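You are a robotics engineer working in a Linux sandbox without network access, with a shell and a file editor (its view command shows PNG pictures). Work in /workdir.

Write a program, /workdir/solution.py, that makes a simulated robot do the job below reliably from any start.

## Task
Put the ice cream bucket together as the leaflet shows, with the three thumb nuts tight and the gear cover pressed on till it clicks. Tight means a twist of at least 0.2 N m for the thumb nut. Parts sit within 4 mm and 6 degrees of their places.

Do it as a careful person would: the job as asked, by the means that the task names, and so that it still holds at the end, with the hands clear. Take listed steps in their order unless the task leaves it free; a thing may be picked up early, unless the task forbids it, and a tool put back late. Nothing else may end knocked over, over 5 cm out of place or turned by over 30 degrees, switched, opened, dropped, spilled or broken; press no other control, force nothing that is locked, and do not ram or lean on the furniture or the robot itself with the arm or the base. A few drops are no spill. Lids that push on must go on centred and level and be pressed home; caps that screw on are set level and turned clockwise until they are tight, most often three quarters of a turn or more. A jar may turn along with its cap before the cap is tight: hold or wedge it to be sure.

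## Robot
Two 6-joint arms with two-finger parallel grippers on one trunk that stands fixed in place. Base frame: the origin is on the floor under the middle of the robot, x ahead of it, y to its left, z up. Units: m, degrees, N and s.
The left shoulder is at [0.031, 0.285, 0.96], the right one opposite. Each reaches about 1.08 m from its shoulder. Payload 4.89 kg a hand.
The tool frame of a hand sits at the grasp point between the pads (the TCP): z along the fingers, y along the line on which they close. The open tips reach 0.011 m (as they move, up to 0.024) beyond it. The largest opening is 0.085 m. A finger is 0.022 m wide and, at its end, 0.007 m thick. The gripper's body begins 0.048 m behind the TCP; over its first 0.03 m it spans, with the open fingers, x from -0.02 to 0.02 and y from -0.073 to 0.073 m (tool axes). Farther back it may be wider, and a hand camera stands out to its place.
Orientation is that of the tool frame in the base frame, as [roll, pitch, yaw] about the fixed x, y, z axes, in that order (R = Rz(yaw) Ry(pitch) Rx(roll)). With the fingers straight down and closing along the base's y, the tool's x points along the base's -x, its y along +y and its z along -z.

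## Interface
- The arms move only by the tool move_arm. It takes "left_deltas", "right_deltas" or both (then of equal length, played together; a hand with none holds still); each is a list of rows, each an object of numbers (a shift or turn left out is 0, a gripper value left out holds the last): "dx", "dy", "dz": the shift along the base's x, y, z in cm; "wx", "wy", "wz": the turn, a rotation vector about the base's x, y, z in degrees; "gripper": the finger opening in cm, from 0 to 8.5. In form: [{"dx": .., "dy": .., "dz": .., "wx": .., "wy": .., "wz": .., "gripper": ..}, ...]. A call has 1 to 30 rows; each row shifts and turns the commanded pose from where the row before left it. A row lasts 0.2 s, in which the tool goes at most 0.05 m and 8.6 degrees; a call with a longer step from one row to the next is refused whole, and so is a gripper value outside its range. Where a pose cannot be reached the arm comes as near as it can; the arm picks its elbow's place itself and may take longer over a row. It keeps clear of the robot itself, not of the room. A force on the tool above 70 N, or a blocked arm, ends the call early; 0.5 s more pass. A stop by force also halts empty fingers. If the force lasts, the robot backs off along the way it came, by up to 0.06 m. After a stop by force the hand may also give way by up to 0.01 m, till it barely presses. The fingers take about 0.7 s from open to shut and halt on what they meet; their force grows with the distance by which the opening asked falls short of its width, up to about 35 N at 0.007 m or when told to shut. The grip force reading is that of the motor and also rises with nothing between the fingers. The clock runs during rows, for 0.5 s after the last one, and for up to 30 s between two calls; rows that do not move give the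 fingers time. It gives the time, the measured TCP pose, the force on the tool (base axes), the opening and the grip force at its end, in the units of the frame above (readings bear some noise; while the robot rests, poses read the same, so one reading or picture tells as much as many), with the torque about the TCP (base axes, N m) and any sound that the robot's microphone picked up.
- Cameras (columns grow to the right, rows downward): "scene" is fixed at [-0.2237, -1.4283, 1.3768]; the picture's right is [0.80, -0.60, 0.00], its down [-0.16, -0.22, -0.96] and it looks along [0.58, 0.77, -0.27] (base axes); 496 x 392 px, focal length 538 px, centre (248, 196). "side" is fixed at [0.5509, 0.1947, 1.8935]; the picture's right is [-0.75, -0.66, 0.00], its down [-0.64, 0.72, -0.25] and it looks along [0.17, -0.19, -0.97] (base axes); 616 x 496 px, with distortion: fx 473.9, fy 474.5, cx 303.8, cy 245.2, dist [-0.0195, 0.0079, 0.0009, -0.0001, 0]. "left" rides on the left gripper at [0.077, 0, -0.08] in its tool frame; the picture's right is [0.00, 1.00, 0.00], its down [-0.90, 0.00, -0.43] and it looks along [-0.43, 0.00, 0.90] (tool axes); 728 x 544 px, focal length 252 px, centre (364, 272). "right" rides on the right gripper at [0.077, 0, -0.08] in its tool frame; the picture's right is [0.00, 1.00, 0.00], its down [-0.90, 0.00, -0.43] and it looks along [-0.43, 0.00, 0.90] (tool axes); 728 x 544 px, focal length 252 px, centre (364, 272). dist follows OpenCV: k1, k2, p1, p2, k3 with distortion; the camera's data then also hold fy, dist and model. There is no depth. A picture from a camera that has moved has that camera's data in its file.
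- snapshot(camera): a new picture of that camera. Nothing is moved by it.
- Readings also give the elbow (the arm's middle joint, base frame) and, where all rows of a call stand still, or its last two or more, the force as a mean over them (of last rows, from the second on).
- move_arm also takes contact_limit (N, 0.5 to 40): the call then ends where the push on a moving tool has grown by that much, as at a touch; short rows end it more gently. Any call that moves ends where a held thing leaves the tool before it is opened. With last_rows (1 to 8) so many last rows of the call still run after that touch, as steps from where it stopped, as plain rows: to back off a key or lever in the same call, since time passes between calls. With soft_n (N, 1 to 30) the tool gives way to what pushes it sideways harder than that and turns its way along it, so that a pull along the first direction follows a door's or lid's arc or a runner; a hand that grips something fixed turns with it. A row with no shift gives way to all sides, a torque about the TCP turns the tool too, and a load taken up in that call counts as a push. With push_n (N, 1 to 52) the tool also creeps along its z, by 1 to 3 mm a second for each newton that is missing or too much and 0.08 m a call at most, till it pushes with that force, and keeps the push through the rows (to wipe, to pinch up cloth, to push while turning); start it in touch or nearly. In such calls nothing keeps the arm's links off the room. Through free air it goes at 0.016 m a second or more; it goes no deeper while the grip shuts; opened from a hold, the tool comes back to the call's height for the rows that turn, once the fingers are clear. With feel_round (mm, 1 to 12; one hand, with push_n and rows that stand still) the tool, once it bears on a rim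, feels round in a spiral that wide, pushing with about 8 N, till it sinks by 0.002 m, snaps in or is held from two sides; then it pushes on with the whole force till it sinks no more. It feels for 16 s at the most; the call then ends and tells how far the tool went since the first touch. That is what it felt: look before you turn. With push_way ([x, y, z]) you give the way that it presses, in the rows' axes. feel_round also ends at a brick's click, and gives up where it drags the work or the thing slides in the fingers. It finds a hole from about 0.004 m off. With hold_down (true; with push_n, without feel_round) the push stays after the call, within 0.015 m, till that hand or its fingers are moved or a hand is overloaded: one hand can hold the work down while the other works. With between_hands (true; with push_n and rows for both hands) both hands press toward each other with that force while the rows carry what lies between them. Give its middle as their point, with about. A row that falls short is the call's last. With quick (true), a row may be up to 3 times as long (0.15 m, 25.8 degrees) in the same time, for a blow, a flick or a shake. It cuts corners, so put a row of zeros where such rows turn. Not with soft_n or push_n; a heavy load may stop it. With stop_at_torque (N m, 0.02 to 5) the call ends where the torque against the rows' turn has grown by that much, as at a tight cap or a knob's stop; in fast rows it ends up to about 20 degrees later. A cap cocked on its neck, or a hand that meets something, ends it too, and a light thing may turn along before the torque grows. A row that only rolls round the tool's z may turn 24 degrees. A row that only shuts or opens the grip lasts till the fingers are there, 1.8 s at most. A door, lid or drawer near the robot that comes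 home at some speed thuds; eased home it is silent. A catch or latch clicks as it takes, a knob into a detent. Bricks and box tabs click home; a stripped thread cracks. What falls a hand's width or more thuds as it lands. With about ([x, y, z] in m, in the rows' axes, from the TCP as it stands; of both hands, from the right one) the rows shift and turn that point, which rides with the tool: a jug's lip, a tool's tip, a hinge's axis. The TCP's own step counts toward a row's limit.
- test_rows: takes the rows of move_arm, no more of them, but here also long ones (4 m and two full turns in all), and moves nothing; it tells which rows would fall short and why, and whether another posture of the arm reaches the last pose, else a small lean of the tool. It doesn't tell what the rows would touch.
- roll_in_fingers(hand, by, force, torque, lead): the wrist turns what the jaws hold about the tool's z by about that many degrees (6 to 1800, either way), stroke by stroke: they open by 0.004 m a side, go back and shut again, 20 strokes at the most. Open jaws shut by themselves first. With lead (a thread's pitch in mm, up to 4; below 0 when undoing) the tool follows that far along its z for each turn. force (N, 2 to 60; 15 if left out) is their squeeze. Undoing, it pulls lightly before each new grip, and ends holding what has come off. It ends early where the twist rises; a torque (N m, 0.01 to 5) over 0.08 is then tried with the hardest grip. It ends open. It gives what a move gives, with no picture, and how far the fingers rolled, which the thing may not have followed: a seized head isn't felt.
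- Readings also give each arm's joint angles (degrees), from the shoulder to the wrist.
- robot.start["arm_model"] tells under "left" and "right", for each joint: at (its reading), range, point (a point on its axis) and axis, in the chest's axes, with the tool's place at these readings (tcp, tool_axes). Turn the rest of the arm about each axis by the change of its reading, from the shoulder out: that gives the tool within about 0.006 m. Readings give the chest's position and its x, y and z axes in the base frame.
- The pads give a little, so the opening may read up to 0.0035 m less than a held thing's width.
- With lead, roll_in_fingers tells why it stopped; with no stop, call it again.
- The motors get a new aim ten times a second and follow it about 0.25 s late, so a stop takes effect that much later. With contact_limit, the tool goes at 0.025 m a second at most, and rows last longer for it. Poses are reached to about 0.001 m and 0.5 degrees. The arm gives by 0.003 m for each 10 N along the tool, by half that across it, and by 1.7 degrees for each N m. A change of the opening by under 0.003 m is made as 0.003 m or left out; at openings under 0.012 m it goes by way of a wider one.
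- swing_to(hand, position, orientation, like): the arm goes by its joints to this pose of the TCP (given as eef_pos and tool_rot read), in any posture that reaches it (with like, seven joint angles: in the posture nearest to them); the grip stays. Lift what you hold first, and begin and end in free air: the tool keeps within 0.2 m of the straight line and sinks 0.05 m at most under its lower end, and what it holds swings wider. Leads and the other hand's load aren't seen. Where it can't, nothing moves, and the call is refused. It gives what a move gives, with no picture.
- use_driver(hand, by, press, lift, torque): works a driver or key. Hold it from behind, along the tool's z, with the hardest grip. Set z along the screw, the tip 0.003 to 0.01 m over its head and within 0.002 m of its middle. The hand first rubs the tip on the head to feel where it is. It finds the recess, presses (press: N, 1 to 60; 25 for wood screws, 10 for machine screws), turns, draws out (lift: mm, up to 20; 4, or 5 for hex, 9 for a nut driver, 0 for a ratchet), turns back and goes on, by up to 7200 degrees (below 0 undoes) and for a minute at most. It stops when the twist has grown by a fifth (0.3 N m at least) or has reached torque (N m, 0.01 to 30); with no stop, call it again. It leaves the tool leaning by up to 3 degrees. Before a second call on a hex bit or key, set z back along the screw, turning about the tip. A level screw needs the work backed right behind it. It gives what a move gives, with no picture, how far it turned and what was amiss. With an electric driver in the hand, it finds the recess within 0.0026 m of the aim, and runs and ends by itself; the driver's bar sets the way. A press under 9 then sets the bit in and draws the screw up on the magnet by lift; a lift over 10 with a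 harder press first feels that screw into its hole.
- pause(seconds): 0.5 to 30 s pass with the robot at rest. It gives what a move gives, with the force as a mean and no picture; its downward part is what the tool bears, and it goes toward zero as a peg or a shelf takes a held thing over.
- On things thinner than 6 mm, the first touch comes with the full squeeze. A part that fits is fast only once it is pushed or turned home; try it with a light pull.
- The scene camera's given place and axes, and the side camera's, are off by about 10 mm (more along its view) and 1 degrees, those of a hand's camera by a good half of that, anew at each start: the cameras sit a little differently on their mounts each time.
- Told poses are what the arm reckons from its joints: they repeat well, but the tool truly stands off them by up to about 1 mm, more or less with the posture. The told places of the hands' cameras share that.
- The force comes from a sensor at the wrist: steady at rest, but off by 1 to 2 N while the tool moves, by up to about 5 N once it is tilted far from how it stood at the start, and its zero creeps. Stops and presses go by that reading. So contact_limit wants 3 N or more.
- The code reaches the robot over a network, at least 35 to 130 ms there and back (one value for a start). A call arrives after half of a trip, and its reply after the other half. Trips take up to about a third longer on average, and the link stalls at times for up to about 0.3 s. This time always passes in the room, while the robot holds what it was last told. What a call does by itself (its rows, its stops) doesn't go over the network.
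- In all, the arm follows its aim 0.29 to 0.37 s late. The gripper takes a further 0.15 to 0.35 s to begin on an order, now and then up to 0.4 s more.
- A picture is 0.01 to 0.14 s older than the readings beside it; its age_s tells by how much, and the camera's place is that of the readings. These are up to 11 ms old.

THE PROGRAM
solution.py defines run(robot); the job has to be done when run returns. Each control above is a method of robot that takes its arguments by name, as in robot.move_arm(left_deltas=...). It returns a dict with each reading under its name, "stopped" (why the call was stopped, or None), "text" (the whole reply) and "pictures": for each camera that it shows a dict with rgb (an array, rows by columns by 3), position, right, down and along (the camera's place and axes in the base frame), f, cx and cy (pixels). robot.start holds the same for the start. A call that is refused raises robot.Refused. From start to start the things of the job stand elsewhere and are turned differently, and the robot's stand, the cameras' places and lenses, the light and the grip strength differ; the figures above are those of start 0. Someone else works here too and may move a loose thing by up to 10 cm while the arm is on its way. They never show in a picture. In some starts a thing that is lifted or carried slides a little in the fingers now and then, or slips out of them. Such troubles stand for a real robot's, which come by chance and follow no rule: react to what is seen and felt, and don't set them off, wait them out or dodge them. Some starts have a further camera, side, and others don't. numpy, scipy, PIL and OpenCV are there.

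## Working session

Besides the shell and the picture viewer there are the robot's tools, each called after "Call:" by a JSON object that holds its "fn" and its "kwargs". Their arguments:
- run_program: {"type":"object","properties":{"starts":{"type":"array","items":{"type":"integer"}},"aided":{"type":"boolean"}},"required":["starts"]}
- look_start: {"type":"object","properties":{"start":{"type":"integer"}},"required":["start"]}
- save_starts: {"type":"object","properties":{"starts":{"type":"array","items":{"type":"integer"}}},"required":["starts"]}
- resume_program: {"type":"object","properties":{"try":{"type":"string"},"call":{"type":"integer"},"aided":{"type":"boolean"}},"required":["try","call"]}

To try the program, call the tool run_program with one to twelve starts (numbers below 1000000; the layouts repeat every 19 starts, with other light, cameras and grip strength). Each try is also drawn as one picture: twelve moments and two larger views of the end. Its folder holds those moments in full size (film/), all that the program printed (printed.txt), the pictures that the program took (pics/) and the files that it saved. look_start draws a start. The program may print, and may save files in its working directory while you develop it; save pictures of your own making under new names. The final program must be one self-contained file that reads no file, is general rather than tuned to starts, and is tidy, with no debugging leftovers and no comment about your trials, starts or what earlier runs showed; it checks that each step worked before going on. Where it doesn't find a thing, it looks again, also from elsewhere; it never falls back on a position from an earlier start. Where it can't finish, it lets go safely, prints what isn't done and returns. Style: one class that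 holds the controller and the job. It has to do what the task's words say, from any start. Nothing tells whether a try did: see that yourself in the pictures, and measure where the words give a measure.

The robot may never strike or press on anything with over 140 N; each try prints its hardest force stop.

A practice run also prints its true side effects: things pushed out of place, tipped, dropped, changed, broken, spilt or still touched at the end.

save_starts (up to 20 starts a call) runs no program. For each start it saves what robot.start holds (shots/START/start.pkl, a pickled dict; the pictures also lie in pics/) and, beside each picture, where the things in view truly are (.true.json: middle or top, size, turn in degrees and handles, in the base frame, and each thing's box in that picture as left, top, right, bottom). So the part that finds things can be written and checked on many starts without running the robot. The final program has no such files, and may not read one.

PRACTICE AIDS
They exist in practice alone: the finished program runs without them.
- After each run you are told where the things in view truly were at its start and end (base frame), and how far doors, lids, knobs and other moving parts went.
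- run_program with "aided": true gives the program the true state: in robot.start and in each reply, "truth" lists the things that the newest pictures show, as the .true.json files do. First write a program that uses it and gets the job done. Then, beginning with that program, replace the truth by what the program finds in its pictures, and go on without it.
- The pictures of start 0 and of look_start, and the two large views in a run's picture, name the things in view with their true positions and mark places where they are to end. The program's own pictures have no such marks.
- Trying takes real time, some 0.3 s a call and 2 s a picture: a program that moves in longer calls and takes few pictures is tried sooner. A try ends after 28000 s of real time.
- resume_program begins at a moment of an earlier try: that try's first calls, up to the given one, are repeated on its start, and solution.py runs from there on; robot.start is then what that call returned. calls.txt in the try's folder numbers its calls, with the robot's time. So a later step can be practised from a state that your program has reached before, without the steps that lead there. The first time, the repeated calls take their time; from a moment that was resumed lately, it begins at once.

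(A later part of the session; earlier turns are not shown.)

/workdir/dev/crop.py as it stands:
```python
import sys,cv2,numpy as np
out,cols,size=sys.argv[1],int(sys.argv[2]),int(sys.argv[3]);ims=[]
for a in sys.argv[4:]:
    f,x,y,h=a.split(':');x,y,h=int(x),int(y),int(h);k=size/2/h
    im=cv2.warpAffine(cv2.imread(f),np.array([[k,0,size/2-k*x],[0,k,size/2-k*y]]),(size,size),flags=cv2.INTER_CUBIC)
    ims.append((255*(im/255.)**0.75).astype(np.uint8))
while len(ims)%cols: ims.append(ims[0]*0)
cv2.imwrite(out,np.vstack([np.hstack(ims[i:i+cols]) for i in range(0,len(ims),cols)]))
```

View /workdir/pics/m.png

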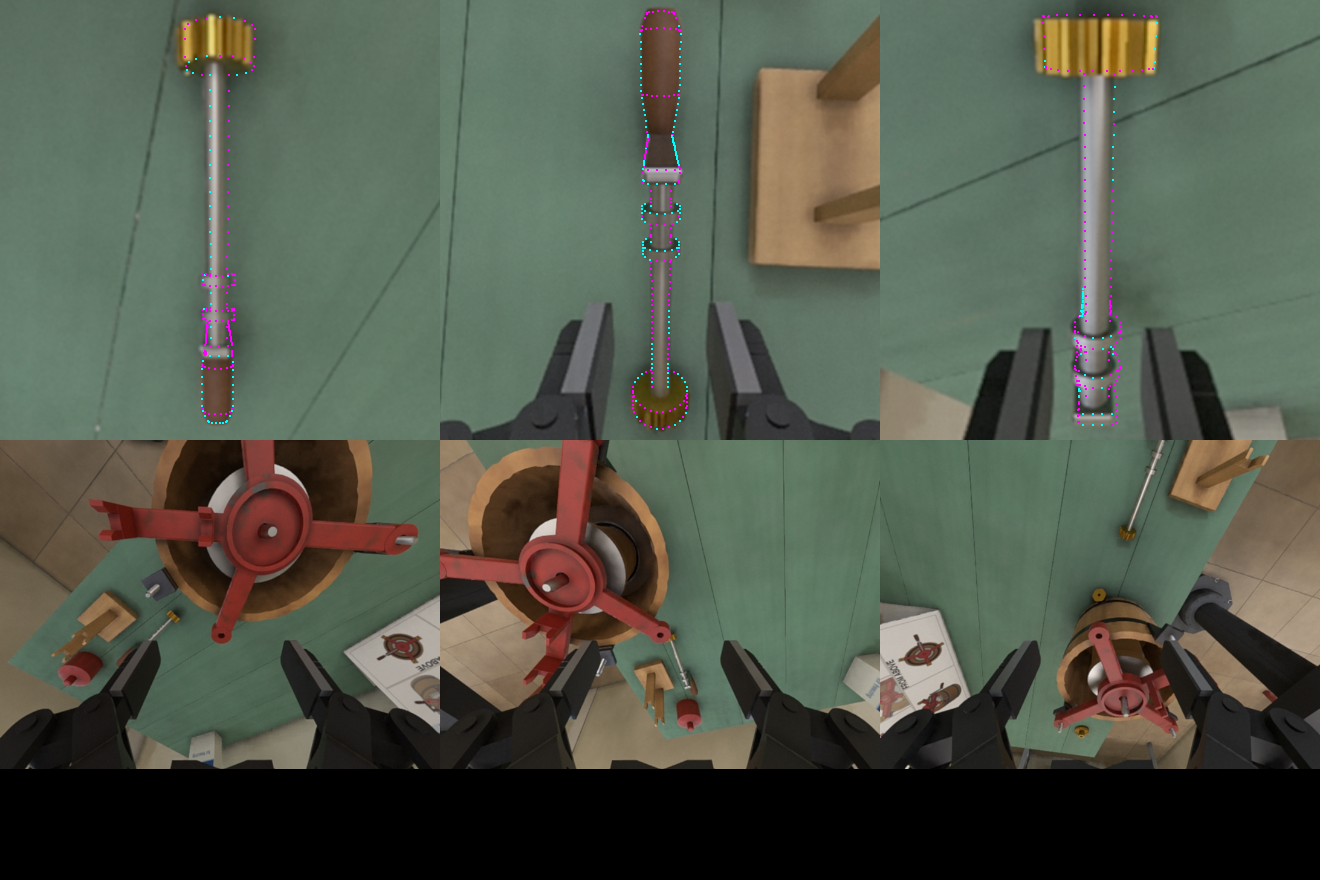

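```bash
cd /workdir && grep -a -A200 "> fit crank" runs/014_start14/log.txt | sed 's/ cpu *[0-9]*//; s/stopped in row \([0-9]*\) (.* hand): \(.\{25\}\).*/STOP\1 \2/' | cut -c1-210 | awk '!/> (let_go|line_up|park|lift)/' | sed -n '8,80p'
```

```text
 274  952.0   move_arm r 12 {'contact_limit': 6} [ 645.9 -387.9  849.7] gap 30.4 F [-1.  -0.5 -1.1] 
 275  952.0   CHECK 0.65/158 True moved [0.1 0.2 0.2] crank err [-1.2  0.8  0.4] dyaw -0.8 lean 3.0/0
 276  953.8   move_arm r 1  [ 645.9 -387.9  849.8] gap 8.4 F [-0.9 -0.3 -0.9] 
 277  955.8   move_arm r 6  [ 645.9 -388.7  899.1] gap 8.4 F [-2.1 -0.2 -3.5] 
 278  955.8   LOAD 0.71/85 moved [ 0.  -0.5  0. ] [ 0.  -0.  -0.9] crank err [-1.5 -0.2 -0.3] dyaw 1.1 lean 3.0/0
 278  955.8  > insert None 0
 279  964.8   move_arm r 29  [837.7 -31.7 987. ] gap 8.4 F [-1.6 -0.1 -2.3] 
 280  964.8   LOAD 0.50/83 moved [-0.  -0.3  0. ] [ 0.  -0.1 -0.1] crank err [-0.3 -1.7 -0.3] dyaw 0.8 lean 0.2/3
 280  964.8   ASM buc 0.85/332 can 0.00/0 das 0.23/83 lid 0.82/74 fra 0.76/394 nut 0.79/67 nut 0.00/0 nut 0.79/67 gea 0.62/101 moved [-0.1 -0.5 -0.2] [-0.1  0.1 -0.1] bucket err [-1.  -0.8  0.5] dyaw -0.0 lean 
 281  967.4    move_arm r 7 {'contact_limit': 5} [838.1 -32.8 961.5] gap 8.4 F [-1.6  0.  -2.1] 
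 282  967.4    LOAD 0.50/83 moved [-0. -0.  0.] [ 0. -0. -0.] crank err [-0.1 -2.1  0. ] dyaw 0.9 lean 0.3/3
 282  967.4    ASM buc 0.87/300 can 0.00/0 das 0.54/30 lid 0.82/78 fra 0.76/780 nut 0.67/67 nut 0.00/0 nut 0.61/67 gea 0.70/169 moved [ 0.2 -0.  -0. ] [-0. -0.  0.] bucket err [-0.8 -0.8  0.5] dyaw -0.0 lean 0.
 282  967.4   > sink 0.019 0.0
 283  970.8    move_arm r 12 {'contact_limit': 5} [838.8 -33.2 943. ] gap 8.4 F [-0.9 -0.3 -0.2] STOP11 the force on the tool cha
 284  972.1   move_arm r 1  [838.7 -33.2 943.1] gap 21.6 F [-1.1 -0.4 -0.6] 
 285  974.0   move_arm r 5  [838.3 -33.1 987.5] gap 21.6 F [-1.  -0.2 -0.8] 
 285  974.0  > confirm crank None
 286  976.2   move_arm r 4  [737.2 -33.7 972.4] gap 85.2 F [-0.2 -0.7 -0.5] 
 288  979.6   move_arm r 12  [753.9 -55.6 972.9] gap 85.2 F [-1.   0.2 -0.3] 
 289  979.6   ASM buc 0.82/384 can 0.86/59 das 0.68/20 lid 0.77/98 fra 0.83/531 nut 0.83/55 nut 0.60/47 nut 0.85/49 gea 0.79/104 moved [-0.1  0.  -0. ] [0.1 0.  0. ] bucket err [-0.9 -0.9  0.5] dyaw 0.0 lean 0.
 289  979.6   ASM buc 0.85/377 can 0.86/65 das 0.64/20 lid 0.81/89 fra 0.75/614 nut 0.87/74 nut 0.69/66 nut 0.62/66 gea 0.77/105 moved [0.4 0.1 0.1] [ 0.1 -0.1  0. ] bucket err [-0.7 -0.9  0.6] dyaw 0.0 lean 0.
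 289  979.6   SITS [-0.2  0.3  1. ] [ 1.9 -0.1 -0.4] crank err [ 0.3 -1.5 -0.1] dyaw 0.4 lean 1.9/2
 289  979.6 > fit cover None
 289  979.6  > find_slot cover
 290  983.5   move_arm r 12  [ 667.1 -391.8  977.1] gap 85.2 F [-1.  -0.4 -1.2] 
 291  983.5   CHECK 0.91/108 True moved [0.  0.2 0. ] cover err [ 0.  -0.6  0.1] dyaw -1.0 lean 0.0/0
 292  987.1   move_arm r 12  [ 746.4 -283.3  977.3] gap 85.2 F [-1.4 -0.4 -1.3] 
 293  987.1   CHECK 0.91/108 True moved [-0.1 -0.   0. ] cover err [-0.  -0.6  0.1] dyaw -1.0 lean 0.0/0
 294  990.4   move_arm r 11  [ 872.3 -325.5  977.9] gap 85.2 F [-1.4 -0.3 -0.9] 
 295  990.4   CHECK 0.89/108 True moved [-0. -0.  0.] cover err [-0.  -0.6  0.1] dyaw -1.0 lean 0.0/0
 296  992.6   move_arm r 6  [ 871.  -387.3  976.8] gap 85.2 F [-1.3  0.  -0.7] 
 297  992.6   CHECK 0.87/109 True moved [-0.  -0.2  0. ] cover err [-0.1 -0.8  0.1] dyaw 1.7 lean 0.0/0
 297  992.6  > take cover right tilt 0 cost 29
 298  999.5   move_arm r 28  [ 779.7 -392.5  976.7] gap 85.2 F [-0.8 -0.6 -1.2] 
 299  999.5   CHECK 0.86/105 True moved [-0.1  0.3  0. ] cover err [-0.2 -0.6  0.1] dyaw 1.1 lean 0.0/0
 300 1001.9   move_arm r 7  [ 780.9 -391.9  827.8] gap 85.2 F [-1.4 -0.3 -0.8] 
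 301 1001.9   CHECK 0.94/166 True moved [ 0.1 -0.   0. ] cover err [-0.1 -0.6  0.1] dyaw 1.1 lean 0.0/0
 302 1005.1   move_arm r 11 {'contact_limit': 6} [ 780.9 -392.1  778. ] gap 85.2 F [-0.9 -0.3 -1. ] 
 303 1005.1   CHECK 0.94/305 True moved [-0.2 -0.1  0.1] cover err [-0.3 -0.7  0.2] dyaw 1.1 lean 0.0/0
 304 1007.5   move_arm r 1  [ 780.8 -392.1  778.1] gap 71.6 F [-1.3 -0.2 -0.8] 
 305 1009.5   move_arm r 6  [ 780.8 -392.1  828.5] gap 71.6 F [-1.2 -0.4 -2.3] 
 306 1009.5   LOAD 0.92/250 moved [ 0.2 -0.1 -0. ] [ 0.1  0.1 -0. ] cover err [-0.3 -1.2  0.6] dyaw 1.1 lean 0.1/0
 306 1009.5  > insert None 0
 307 1013.5   move_arm r 15  [ 760.3  -33.8 1006.2] gap 71.6 F [-0.7 -0.5 -2. ] 
 308 1013.5   LOAD 0.82/250 moved [ 0.2  0.  -0.1] [-0.   0.1 -0. ] cover err [ 0.1 -0.9  0.4] dyaw 1.0 lean 0.3/0
 308 1013.5   ASM buc 0.82/338 can 0.65/12 das 0.00/0 lid 0.76/91 fra 0.85/368 nut 0.83/54 nut 0.70/65 nut 0.82/66 gea 0.79/37 cra 0.00/0 moved [-0.4 -0.1  0. ] [0.  0.1 0. ] bucket err [-1.  -1.1  0.6] dyaw 0.
 309 1016.0    move_arm r 6 {'contact_limit': 5} [759.9 -34.2 981.6] gap 71.6 F [-1.4 -0.8 -1.5] 
 310 1016.0    LOAD 0.82/250 moved [0. 0. 0.] [-0.1 -0.   0. ] cover err [-0.3 -0.3  0.8] dyaw 1.0 lean 0.3/0
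 310 1016.0    ASM buc 0.83/321 can 0.81/27 das 0.00/0 lid 0.76/88 fra 0.86/341 nut 0.87/49 nut 0.57/65 nut 0.86/68 gea 0.57/16 cra 0.70/28 moved [ 0.1 -0.   0. ] [-0. -0. -0.] bucket err [-0.9 -1.1  0.6] dyaw 
 311 1018.8    move_arm r 8 {'contact_limit': 5} [760.  -32.9 950.3] gap 71.6 F [-0.8 -0.5 -1.8] 
 312 1018.8    LOAD 0.87/250 moved [-0. -0. -0.] [ 0.1 -0.   0. ] cover err [-0.2 -1.1  0.5] dyaw 0.5 lean 0.5/0
 312 1018.8    ASM buc 0.78/312 can 0.83/31 das 0.00/0 lid 0.78/88 fra 0.86/311 nut 0.75/27 nut 0.40/115 nut 0.77/72 gea 0.00/0 cra 0.62/40 moved [ 0.1 -0.  -0.1] [-0. -0.  0.] bucket err [-0.8 -1.   0.5] dyaw 
 313 1020.5    move_arm r 2 {'contact_limit': 5} [759.4 -34.  951.2] gap 71.6 F [-0.9 -0.2 -1.9] 
 314 1020.5    LOAD 0.86/250 moved [-0.  0.  0.] [-0. -0.  0.] cover err [ 0.2 -1.1  1.4] dyaw 1.0 lean 0.3/0
 314 1020.5    ASM buc 0.80/313 can 0.86/32 das 0.00/0 lid 0.72/89 fra 0.83/310 nut 0.68/26 nut 0.34/115 nut 0.69/72 gea 0.00/0 cra 0.67/41 moved [-0.   0.1  0.5] [ 0.  0. -0.] bucket err [-0.9 -1.   1. ] dyaw 
 315 1022.2    move_arm r 2 {'contact_limit': 5} [760.7 -33.5 950.2] gap 71.6 F [-0.9 -0.1 -1.9] 
 316 1022.2    LOAD 0.83/250 moved [0. 0. 0.] [-0.  0.  0.] cover err [-0.4 -0.6  0.4] dyaw 0.5 lean 0.4/1
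 316 1022.2    ASM buc 0.78/314 can 0.83/31 das 0.00/0 lid 0.77/88 fra 0.83/314 nut 0.68/29 nut 0.37/115 nut 0.78/71 gea 0.00/0 cra 0.64/40 moved [-0.   0.  -0.3] [-0. -0.  0.] bucket err [-0.9 -0.9  0.6] dyaw 
 316 1022.2   > sink 0.009 0.003
 317 1024.5    move_arm r 6 {'contact_limit': 5} [759.5 -33.7 943.2] gap 71.6 F [-1.  -0.8 -0.5] STOP6 the force on the tool cha
 318 1026.0   move_arm r 1  [759.5 -33.7 943.2] gap 85.2 F [-1.  -0.7 -1.2] 
 319 1027.8   move_arm r 5  [759.7 -33.7 988.2] gap 85.2 F [-1.  -0.7 -1.1] 
 319 1027.8  > confirm cover None 0.004
 320 1029.0   move_arm r 2  [737.2 -39.8 977.1] gap 85.2 F [-0.8 -0.2 -0.6] 
 322 1032.3   move_arm r 12  [758.5 -57.3 977.2] gap 85.2 F [-1.6 -0.6 -0.9] 
 323 1032.3   ASM buc 0.83/300 can 0.78/46 das 0.00/0 lid 0.73/96 fra 0.84/356 nut 0.00/0 nut 0.68/63 nut 0.79/71 gea 0.00/0 cra 0.77/102 moved [ 0.   0.1 -0.3] [-0.  0.  0.] bucket err [-0.8 -0.9  0.4] dyaw 0.
 323 1032.3   ASM buc 0.83/297 can 0.76/44 das 0.00/0 lid 0.81/86 fra 0.70/462 nut 0.82/74 nut 0.75/70 nut 0.49/64 gea 0.00/0 cra 0.70/225 moved [ 0.3 -0.2  0.3] [-0.  -0.1 -0.1] bucket err [-0.7 -1.   0.7] dya
 323 1032.3   SITS [-0.2  0.   1.7] [-0.1  0.1  0.3] cover err [-0.3 -0.6  0.4] dyaw 1.0 lean 0.1/0
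 323 1032.3  > press_home cover
 324 1037.5   move_arm r 12  [ 759.4  -33.  1028. ] gap 0.0 F [-1.3 -0.2 -1.1] 
 325 1037.5   ASM buc 0.87/241 can 0.56/11 das 0.00/0 lid 0.79/90 fra 0.83/370 nut 0.82/67 nut 0.83/65 nut 0.88/67 gea 0.00/0 cra 0.00/0 moved [-0.2  0.   0.1] [0.1 0.1 0.1] bucket err [-0.8 -1.1  0.8] dyaw 0.0
 326 1040.5   move_arm r 8 {'contact_limit': 4} [759.3 -33.5 996. ] gap 0.0 F [-1.  -0.5 -1.1] 
 327 1041.7   move_arm r 5 {'contact_limit': 4} [760.4 -34.1 995.2] gap 0.0 F [-1.5 -0.4  0.2] STOP3 the force on the tool cha
```

```bash
cd /workdir && for s in 14 4 13; do grep -a "SITS\|roll_in\|!!" runs/014_start$s/log.txt | sed 's/ cpu *[0-9]*//; s/{.*}//' | cut -c1-150; done; grep -a -B6 -A12 "slipped" runs/014_start4/log.txt | cut -c1-150
```

```text
  58  121.1   SITS [0.1 0.6 0.7] [ 0.1 -0.1 14.8] can err [-0.2 -1.1  0.8] lean 0.1/0
  82  160.8   SITS [0.1 0.6 0.9] [   0.     0.  -179.4] dasher err [ 0.1 -0.5  0.8] dyaw 0.4 lean 0.0/0
 108  199.2   SITS [-0.3  0.1  0.9] [-0.  -0.  15.2] lid err [ 0.7 -1.2  0.6] lean 0.0/0
 131  237.6   SITS [ 0.7 -0.1  0.7] [ 0.1 -0.  -0.2] frame err [ 0.8 -0.1  0.3] dyaw -0.2 lean 0.1/0
 167  361.8   roll_in_fingers l 0  [787.4  76.1 938.4] gap 40.8 F [-0.5 -0.2 -0.4] 
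 168  425.4   roll_in_fingers l 0  [787.3  76.7 935.4] gap 40.8 F [-0.7 -0.4 -0.3] 
 169  461.4   roll_in_fingers l 0  [787.3  76.8 934.9] gap 39.6 F [-0.9 -0.2 -0.8] the twist at the wrist rose to the torque asked for
 175  469.2   SITS [ 0.1 -0.2  1. ] [-0.2  0.1 -0.1] nut err [ 0.3 -0.1  0.7] lean 0.2/0
 179  476.2   !! Mishap the nut is not where it was
 202  573.7   roll_in_fingers l 0  [646.8 -35.2 935. ] gap 40.8 F [-0.3 -0.3 -0.7] 
 203  637.9   roll_in_fingers l 0  [646.5 -35.  932.9] gap 40.8 F [-1.  -0.3 -1.1] 
 204  673.7   roll_in_fingers l 0  [646.5 -34.5 932.4] gap 39.6 F [-0.8 -0.2 -0.8] the twist at the wrist rose to the torque asked for
 210  681.2   SITS [-0.1  0.1  1. ] [ 0.2  0.  -0. ] nut err [0.1 0.5 0.9] lean 0.2/0
 235  790.5   roll_in_fingers r 0  [ 790.2 -142.2  936.4] gap 40.8 F [-0.5  0.  -1.4] 
 236  854.5   roll_in_fingers r 0  [ 790.1 -142.4  934.7] gap 40.8 F [-0.4 -0.5 -1.2] 
 237  890.4   roll_in_fingers r 0  [ 790.2 -142.2  934.5] gap 39.6 F [-0.9 -0.2 -1.3] the twist at the wrist rose to the torque asked for
 243  898.2   SITS [-0.  -0.5  0.5] [-0.3  0.4 -0.1] nut err [ 0.2 -0.3  0.6] lean 0.5/0
 268  937.4   SITS [ 0.3 -0.9  0.7] [ -0.1   0.1 -44.6] gear err [0.1 0.2 0.5] lean 0.2/0
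 289  979.6   SITS [-0.2  0.3  1. ] [ 1.9 -0.1 -0.4] crank err [ 0.3 -1.5 -0.1] dyaw 0.4 lean 1.9/2
 323 1032.3   SITS [-0.2  0.   1.7] [-0.1  0.1  0.3] cover err [-0.3 -0.6  0.4] dyaw 1.0 lean 0.1/0
 333 1050.9   SITS [-0.   0.2  0.6] [-0.1 -0.   0.2] cover err [-0.  -0.7  0.2] dyaw 4.0 lean 0.1/0
  67  138.3    !! Mishap the nut is not where it was
  83  161.3    !! Mishap the nut slipped out of the fingers
 198  336.5   SITS [-0.2 -1.1  0.4] [   0.     0.1 -149.9] can err [-0.  -0.4  0.3] lean 0.0/0
 222  372.6   SITS [0.4 1.2 0.5] [  0.1   0.2 179.8] dasher err [-0.4  0.2  0.3] dyaw -0.3 lean 0.1/0
 252  411.1   SITS [ 0.1 -0.1  0.5] [  -0.1   -0.1 -135.1] lid err [ 0.  -0.5  0.4] lean 0.1/0
 279  455.1   SITS [0.2 0.2 0.6] [-0.   0.1 -0.1] frame err [-1.  -0.1 -0.1] dyaw -0.3 lean 0.1/0
 295  545.9   roll_in_fingers r 0  [704.  -42.6 935.6] gap 40.9 F [1.1 0.4 0.9] 
 296  608.7   roll_in_fingers r 0  [703.5 -42.7 933.8] gap 40.9 F [1.  0.1 0.6] 
 297  643.3   roll_in_fingers r 0  [703.6 -42.8 933.6] gap 39.5 F [0.7 0.5 0.3] the twist at the wrist rose to the torque asked for
 303  650.2   SITS [-0.3  0.4  0.8] [0.2 0.2 0. ] nut err [0.  0.2 0.6] lean 0.3/0
 319  742.2   roll_in_fingers l 0  [847.2  64.1 936.2] gap 41.2 F [ 0.3 -1.6 -0.9] 
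 320  807.0   roll_in_fingers l 0  [847.8  64.  934.4] gap 41.2 F [ 0.3 -2.  -1.2] 
 321  842.3   roll_in_fingers l 0  [848.2  64.4 934. ] gap 40.9 F [ 0.1 -1.7 -0.5] the twist at the wrist rose to the torque asked for
 327  850.2   SITS [ 0.1 -0.3  0.6] [-0.5  0.1 -0.3] nut err [ 0.4 -0.6  0.3] lean 0.5/0
 346  937.5   roll_in_fingers l 0  [707.9 176.  935.8] gap 40.9 F [-0.4 -1.7 -0.8] 
 347 1000.2   roll_in_fingers l 0  [707.6 176.2 934.6] gap 40.9 F [ 0.  -2.  -0.4] 
 348 1036.0   roll_in_fingers l 0  [706.5 176.5 934.1] gap 40.9 F [-0.2 -2.  -0.5] the twist at the wrist rose to the torque asked for
 354 1043.7   SITS [0.1 0.2 0.7] [-0.3  0.4 -0.1] nut err [ 0.5 -0.1  0.6] lean 0.5/0
 378 1078.1   SITS [ 0.4 -0.6  0.9] [ -0.4   0.8 150.2] gear err [0.1 0.1 0.3] lean 0.6/0
 403 1113.0   SITS [0.4 0.9 1. ] [-0.2  0.   0. ] crank err [ 0.5 -0.5 -0.6] dyaw 0.3 lean 0.2/0
 433 1150.6   SITS [ 0.1 -0.1  1.7] [-0.2  0.1  0.2] cover err [-0.5 -0.7 -0.1] dyaw -0.5 lean 0.2/0
 443 1166.2   SITS [-0.1 -0.   0.8] [-0.1  0.2  0.2] cover err [ 0.2 -0.6 -0.1] dyaw -0.5 lean 0.2/0
  70  133.6   SITS [0.1 0.4 0.4] [ 0.1 -0.1 89.8] can err [-0.3  0.2  0.6] lean 0.2/0
  94  168.0   SITS [-0.4 -0.4  0.3] [  0.1   0.1 179.6] dasher err [ 0.3 -0.2  0.5] dyaw 0.5 lean 0.1/0
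 116  200.9   SITS [-0.5 -0.1  0.8] [  0.2   0.  105. ] lid err [0.  0.1 1.1] lean 0.1/0
 121  210.4   !! Mishap the frame is not where it was
 153  255.8   SITS [-0.1  0.1  0.5] [ 0.  -0.  -0.1] frame err [ 0.1 -0.4  0.1] dyaw -0.3 lean 0.1/0
 173  348.2   roll_in_fingers l 0  [801.7  -5.2 935.4] gap 40.7 F [-0.6  0.3 -0.3] 
 174  411.0   roll_in_fingers l 0  [801.7  -4.8 934.6] gap 40.7 F [-0.3 -0.6 -0.5] 
 175  446.8   roll_in_fingers l 0  [801.6  -4.6 934.3] gap 40.7 F [-0.1 -0.8  0.6] the twist at the wrist rose to the torque asked for
 181  454.5   SITS [-0.1  0.   0.8] [0.4 0.3 0.2] nut err [-0.5 -0.2  0.7] lean 0.5/0
 200  541.7   roll_in_fingers l 0  [675.4 124.4 937.1] gap 40.7 F [ 0.4  0.1 -0.2] 
 201  604.8   roll_in_fingers l 0  [676.3 125.2 936.3] gap 40.7 F [ 1.2 -0.2  0.3] 
 202  641.1   roll_in_fingers l 0  [676.3 124.9 934.7] gap 40.7 F [ 1.1 -0.1  0.5] the twist at the wrist rose to the torque asked for
 208  648.0   SITS [-0.1 -0.3  0.8] [-0.7 -0.1 -0.3] nut err [ 0.3 -0.4  0.9] lean 0.7/0
 227  739.1   roll_in_fingers l 0  [585.4 -29.8 936.7] gap 40.7 F [-0.1  0.5  0.2] 
 228  801.7   roll_in_fingers l 0  [584.9 -30.9 934.9] gap 40.7 F [0.3 0.2 0.5] 
 229  836.2   roll_in_fingers l 0  [585.  -31.1 934.6] gap 40.7 F [ 0.6 -0.4  0.6] the twist at the wrist rose to the torque asked for
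 235  843.8   SITS [0.1 0.1 0.5] [-0.  -0.  -0.5] nut err [-0.2  0.2  0.7] lean 0.0/0
 259  877.4   SITS [ 0.4 -0.1  1.2] [-0.3 -0.3 44.7] gear err [-0.6  0.   0.8] lean 0.4/0
 284  913.5   SITS [1.4 1.  1. ] [ 0.   0.  -0.7] crank err [ 0.3  0.7 -0.3] dyaw -0.5 lean 0.1/0
 316  957.4   SITS [ 0.2 -0.2  1.8] [-0.1 -0.   0.1] cover err [-0.5  0.2  0.3] dyaw 0.4 lean 0.1/0
 326  972.5   SITS [-0.1 -0.   0.4] [0.1 0.1 0.1] cover err [0.2 0.4 0.2] dyaw 0.4 lean 0.1/0
  80  157.9 cpu  30    move_arm l 1  [696.1  34.7 769.5] gap 26.4 F [0.1 0.2 0.2] 
  80  157.9 cpu  30   > lift
  81  159.8 cpu  30    move_arm l 6  [695.6  34.8 819.4] gap 26.4 F [ 0.2  0.1 -0.9] 
  82  159.8 cpu  30    LOAD 0.76/46 moved [-0.2  0.1 -0.1] [-0.  -0.1  0. ] nut err [ 0.2 -0.8  0.5] lean 0.1/0
  82  159.8 cpu  30   > set_down
  83  161.3 cpu  30    move_arm l 15  [694.7  37.8 968.3] gap 0.0 F [ 0.2 -0.2 -0.2] stopped in row 5 (left hand): the held thing left the tool; the c
  83  161.3 cpu  30    !! Mishap the nut slipped out of the fingers
  83  161.3 cpu  30   > free_hand
  83  161.3 cpu  30    > let_go
  84  162.6 cpu  30     move_arm l 1  [694.9  37.8 968.1] gap 22.0 F [ 0.1 -0.2 -0.3] 
  85  164.2 cpu  30     move_arm l 5  [ 694.5   38.1 1012.7] gap 22.0 F [ 0.2 -0.2  0.2] 
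  85  164.2 cpu  30   > find_again nut
  86  166.1 cpu  30    move_arm l 3  [666.6  42.1 950.9] gap 85.1 F [0.1 0.  0.5] 
  88  169.0 cpu  30    move_arm l 11  [696.2  67.3 951.2] gap 85.1 F [ 0.1  0.1 -0.1] 
  89  169.0 cpu  30    > search_near nut
  89  169.0 cpu  31  > shift_aside nut
  89  169.0 cpu  31   > take nut left tilt 10 cost 33
  90  172.8 cpu  31    move_arm l 11  [693.4  35.1 963.1] gap 46.4 F [ 0.2 -0.1  0.1] 
  91  172.8 cpu  31    CHECK 0.75/54 True moved [ 0.2 -0.1 -0. ] nut err [ 0.6 -0.1  0.5] lean 0.0/0
```

```bash
cd /workdir && for s in 14 4 13; do grep -a -A8 "> press_home" runs/014_start$s/log.txt | grep -av ASM | sed 's/ cpu *[0-9]*//; s/stopped in row \([0-9]*\) (.* hand): \(.\{25\}\).*/STOP\1 \2/' | cut -c1-160 | tail -5; done; for s in 14 4 13; do grep -a -A1 "> sink" runs/014_start$s/log.txt | grep -a move_arm | sed 's/ cpu *[0-9]*//; s/stopped in row \([0-9]*\) (.* hand): \(.\{25\}\).*/STOP\1/; s/{.*}//' | cut -c1-160 ; done;  python dev/crop.py pics/m.png 3 400 runs/014_start14/pics/$(ls runs/014_start14/pics | grep png | tail -1):364:250:200 runs/014_start14/pics/$(ls runs/014_start14/pics | grep png | tail -2 | head -1):364:250:200 runs/014_start14/pics/$(ls runs/014_start14/pics | grep png | tail -3 | head -1):364:250:200
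```

```text
 327 1041.7   move_arm r 5 {'contact_limit': 4} [760.4 -34.1 995.2] gap 0.0 F [-1.5 -0.4  0.2] STOP3 the force on the tool cha
 328 1044.5   move_arm r 10 {'push_n': 28} [760.  -34.  993.8] gap 0.0 F [-4.2 -2.  27.1]  heard: snap
 329 1046.3   move_arm r 5  [ 759.4  -34.1 1012.5] gap 0.0 F [-1.2  0.  -1.1] 
 329 1046.3  > confirm cover None
 330 1047.7   move_arm r 3  [737.6 -40.1 977.7] gap 85.2 F [-1.  -0.2 -1.2] 
 437 1157.5   move_arm r 5 {'contact_limit': 4} [735.   66.8 994.9] gap 0.0 F [ 0.5 -0.1  2.7] STOP3 the force on the tool cha
 438 1160.2   move_arm r 10 {'push_n': 28} [734.7  66.7 993.6] gap 0.0 F [-0.1 -1.3 27.4]  heard: snap
 439 1161.8   move_arm r 5  [ 735.    66.6 1014. ] gap 0.0 F [0.4 0.5 1.3] 
 439 1161.8  > confirm cover None
 440 1163.1   move_arm r 3  [715.5  54.2 976.2] gap 85.1 F [1.  0.  1.6] 
 320  963.9   move_arm r 6 {'contact_limit': 4} [689.6  12.4 995.1] gap 0.0 F [ 0.6 -0.2  1. ] STOP4 the force on the tool cha
 321  966.5   move_arm r 10 {'push_n': 28} [689.1  12.3 994. ] gap 0.0 F [-2.6 -1.5 28.1]  heard: snap
 322  968.1   move_arm r 5  [ 689.4   12.8 1014.3] gap 0.0 F [-0.1  0.4  0.5] 
 322  968.1  > confirm cover None
 323  969.4   move_arm r 3  [669.2  -0.1 977. ] gap 85.3 F [ 0.  -0.8  0.8] 
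  52  112.9    move_arm r 11  [745.6 -77.  871.5] gap 4.4 F [ 0.5 -0.2  0. ] STOP11
  76  152.8    move_arm r 30  [759.8 -32.6 915.7] gap 9.6 F [0.  0.6 0. ] STOP29
 102  190.6    move_arm r 9  [760.  -33.1 898.8] gap 30.4 F [-0.1 -0.3  0.7] STOP8
 125  230.1    move_arm l 13  [760.  -33.4 908.5] gap 74.4 F [-1.  -0.1 -2.3] STOP12
 161  285.9    move_arm l 7  [786.6  77.5 939.2] gap 27.2 F [ 0.3 -0.3  0.8] STOP6
 201  508.1    move_arm l 7  [647.2 -34.2 937.8] gap 26.4 F [-0.2  0.  -0.1] STOP7
 229  713.9    move_arm r 7  [ 790.  -141.4  939.5] gap 27.6 F [-0.2 -0.2 -0.7] STOP6
 262  929.7    move_arm l 12  [758.8 -32.7 938.8] gap 21.2 F [-0.3 -0.7 -1.4] STOP12
 283  970.8    move_arm r 12  [838.8 -33.2 943. ] gap 8.4 F [-0.9 -0.3 -0.2] STOP11
 317 1024.5    move_arm r 6  [759.5 -33.7 943.2] gap 71.6 F [-1.  -0.8 -0.5] STOP6
 192  328.9    move_arm r 11  [745.4  19.8 869.2] gap 4.0 F [ 0.9  1.  -1.5] STOP10
 216  364.9    move_arm r 30  [732.9  64.6 918. ] gap 9.7 F [0.1 1.1 0.4] STOP30
 246  403.2    move_arm r 9  [734.6  64.3 899. ] gap 30.4 F [0.  0.3 1.4] STOP9
 273  443.3    move_arm l 13  [735.3  66.4 909.4] gap 74.9 F [ 0.6 -0.2 -2.8] STOP13
 294  479.8    move_arm r 7  [703.3 -43.4 938.8] gap 26.8 F [0.6 0.5 0.7] STOP5
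 318  676.4    move_arm l 7  [848.2  63.3 938.5] gap 27.6 F [ 0.4 -1.1 -0.6] STOP5
 345  873.2    move_arm l 7  [707.9 175.6 938.7] gap 27.2 F [-0.3 -1.4  0.2] STOP6
 372 1070.2    move_arm l 12  [735.7  66.3 938.2] gap 20.7 F [-0.7 -1.6  0.3] STOP12
 397 1105.7    move_arm r 12  [657.9  66.7 945. ] gap 8.4 F [ 0.9 -0.4  0.4] STOP9
 427 1143.7    move_arm r 6  [735.5  66.5 943. ] gap 71.6 F [1.1 0.1 2.6] STOP6
  64  126.1    move_arm r 11  [703.2 -31.6 871.9] gap 4.7 F [-1.4  0.4  0.5] STOP11
  88  160.5    move_arm r 30  [690.2  12.5 915. ] gap 10.1 F [-0.7 -0.5  1.3] STOP29
 110  193.2    move_arm r 9  [684.5  10.1 901.4] gap 30.2 F [-0.4  0.1  1.1] STOP9
 147  248.5    move_arm l 13  [689.5  11.7 907.8] gap 74.5 F [-1.  -0.6 -2.4] STOP13
 167  276.1    move_arm l 7  [802.8  -4.5 938.4] gap 27.4 F [-0.3 -0.1  0.4] STOP6
 199  477.1    move_arm l 7  [676.7 123.3 938.7] gap 26.6 F [ 0.6 -0.8  1.3] STOP6
 226  672.1    move_arm l 7  [585.3 -29.9 938.7] gap 27.4 F [-0.1  0.   0.8] STOP6
 253  870.0    move_arm l 12  [689.5  12.1 938.5] gap 21.2 F [ 0.3 -0.1  0.7] STOP12
 278  906.1    move_arm r 12  [699.1 -64.  943.3] gap 8.3 F [-0.2 -0.5  1.3] STOP10
 310  949.8    move_arm r 6  [689.3  12.1 942.6] gap 71.6 F [-0.6  0.3  4.5] 
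```

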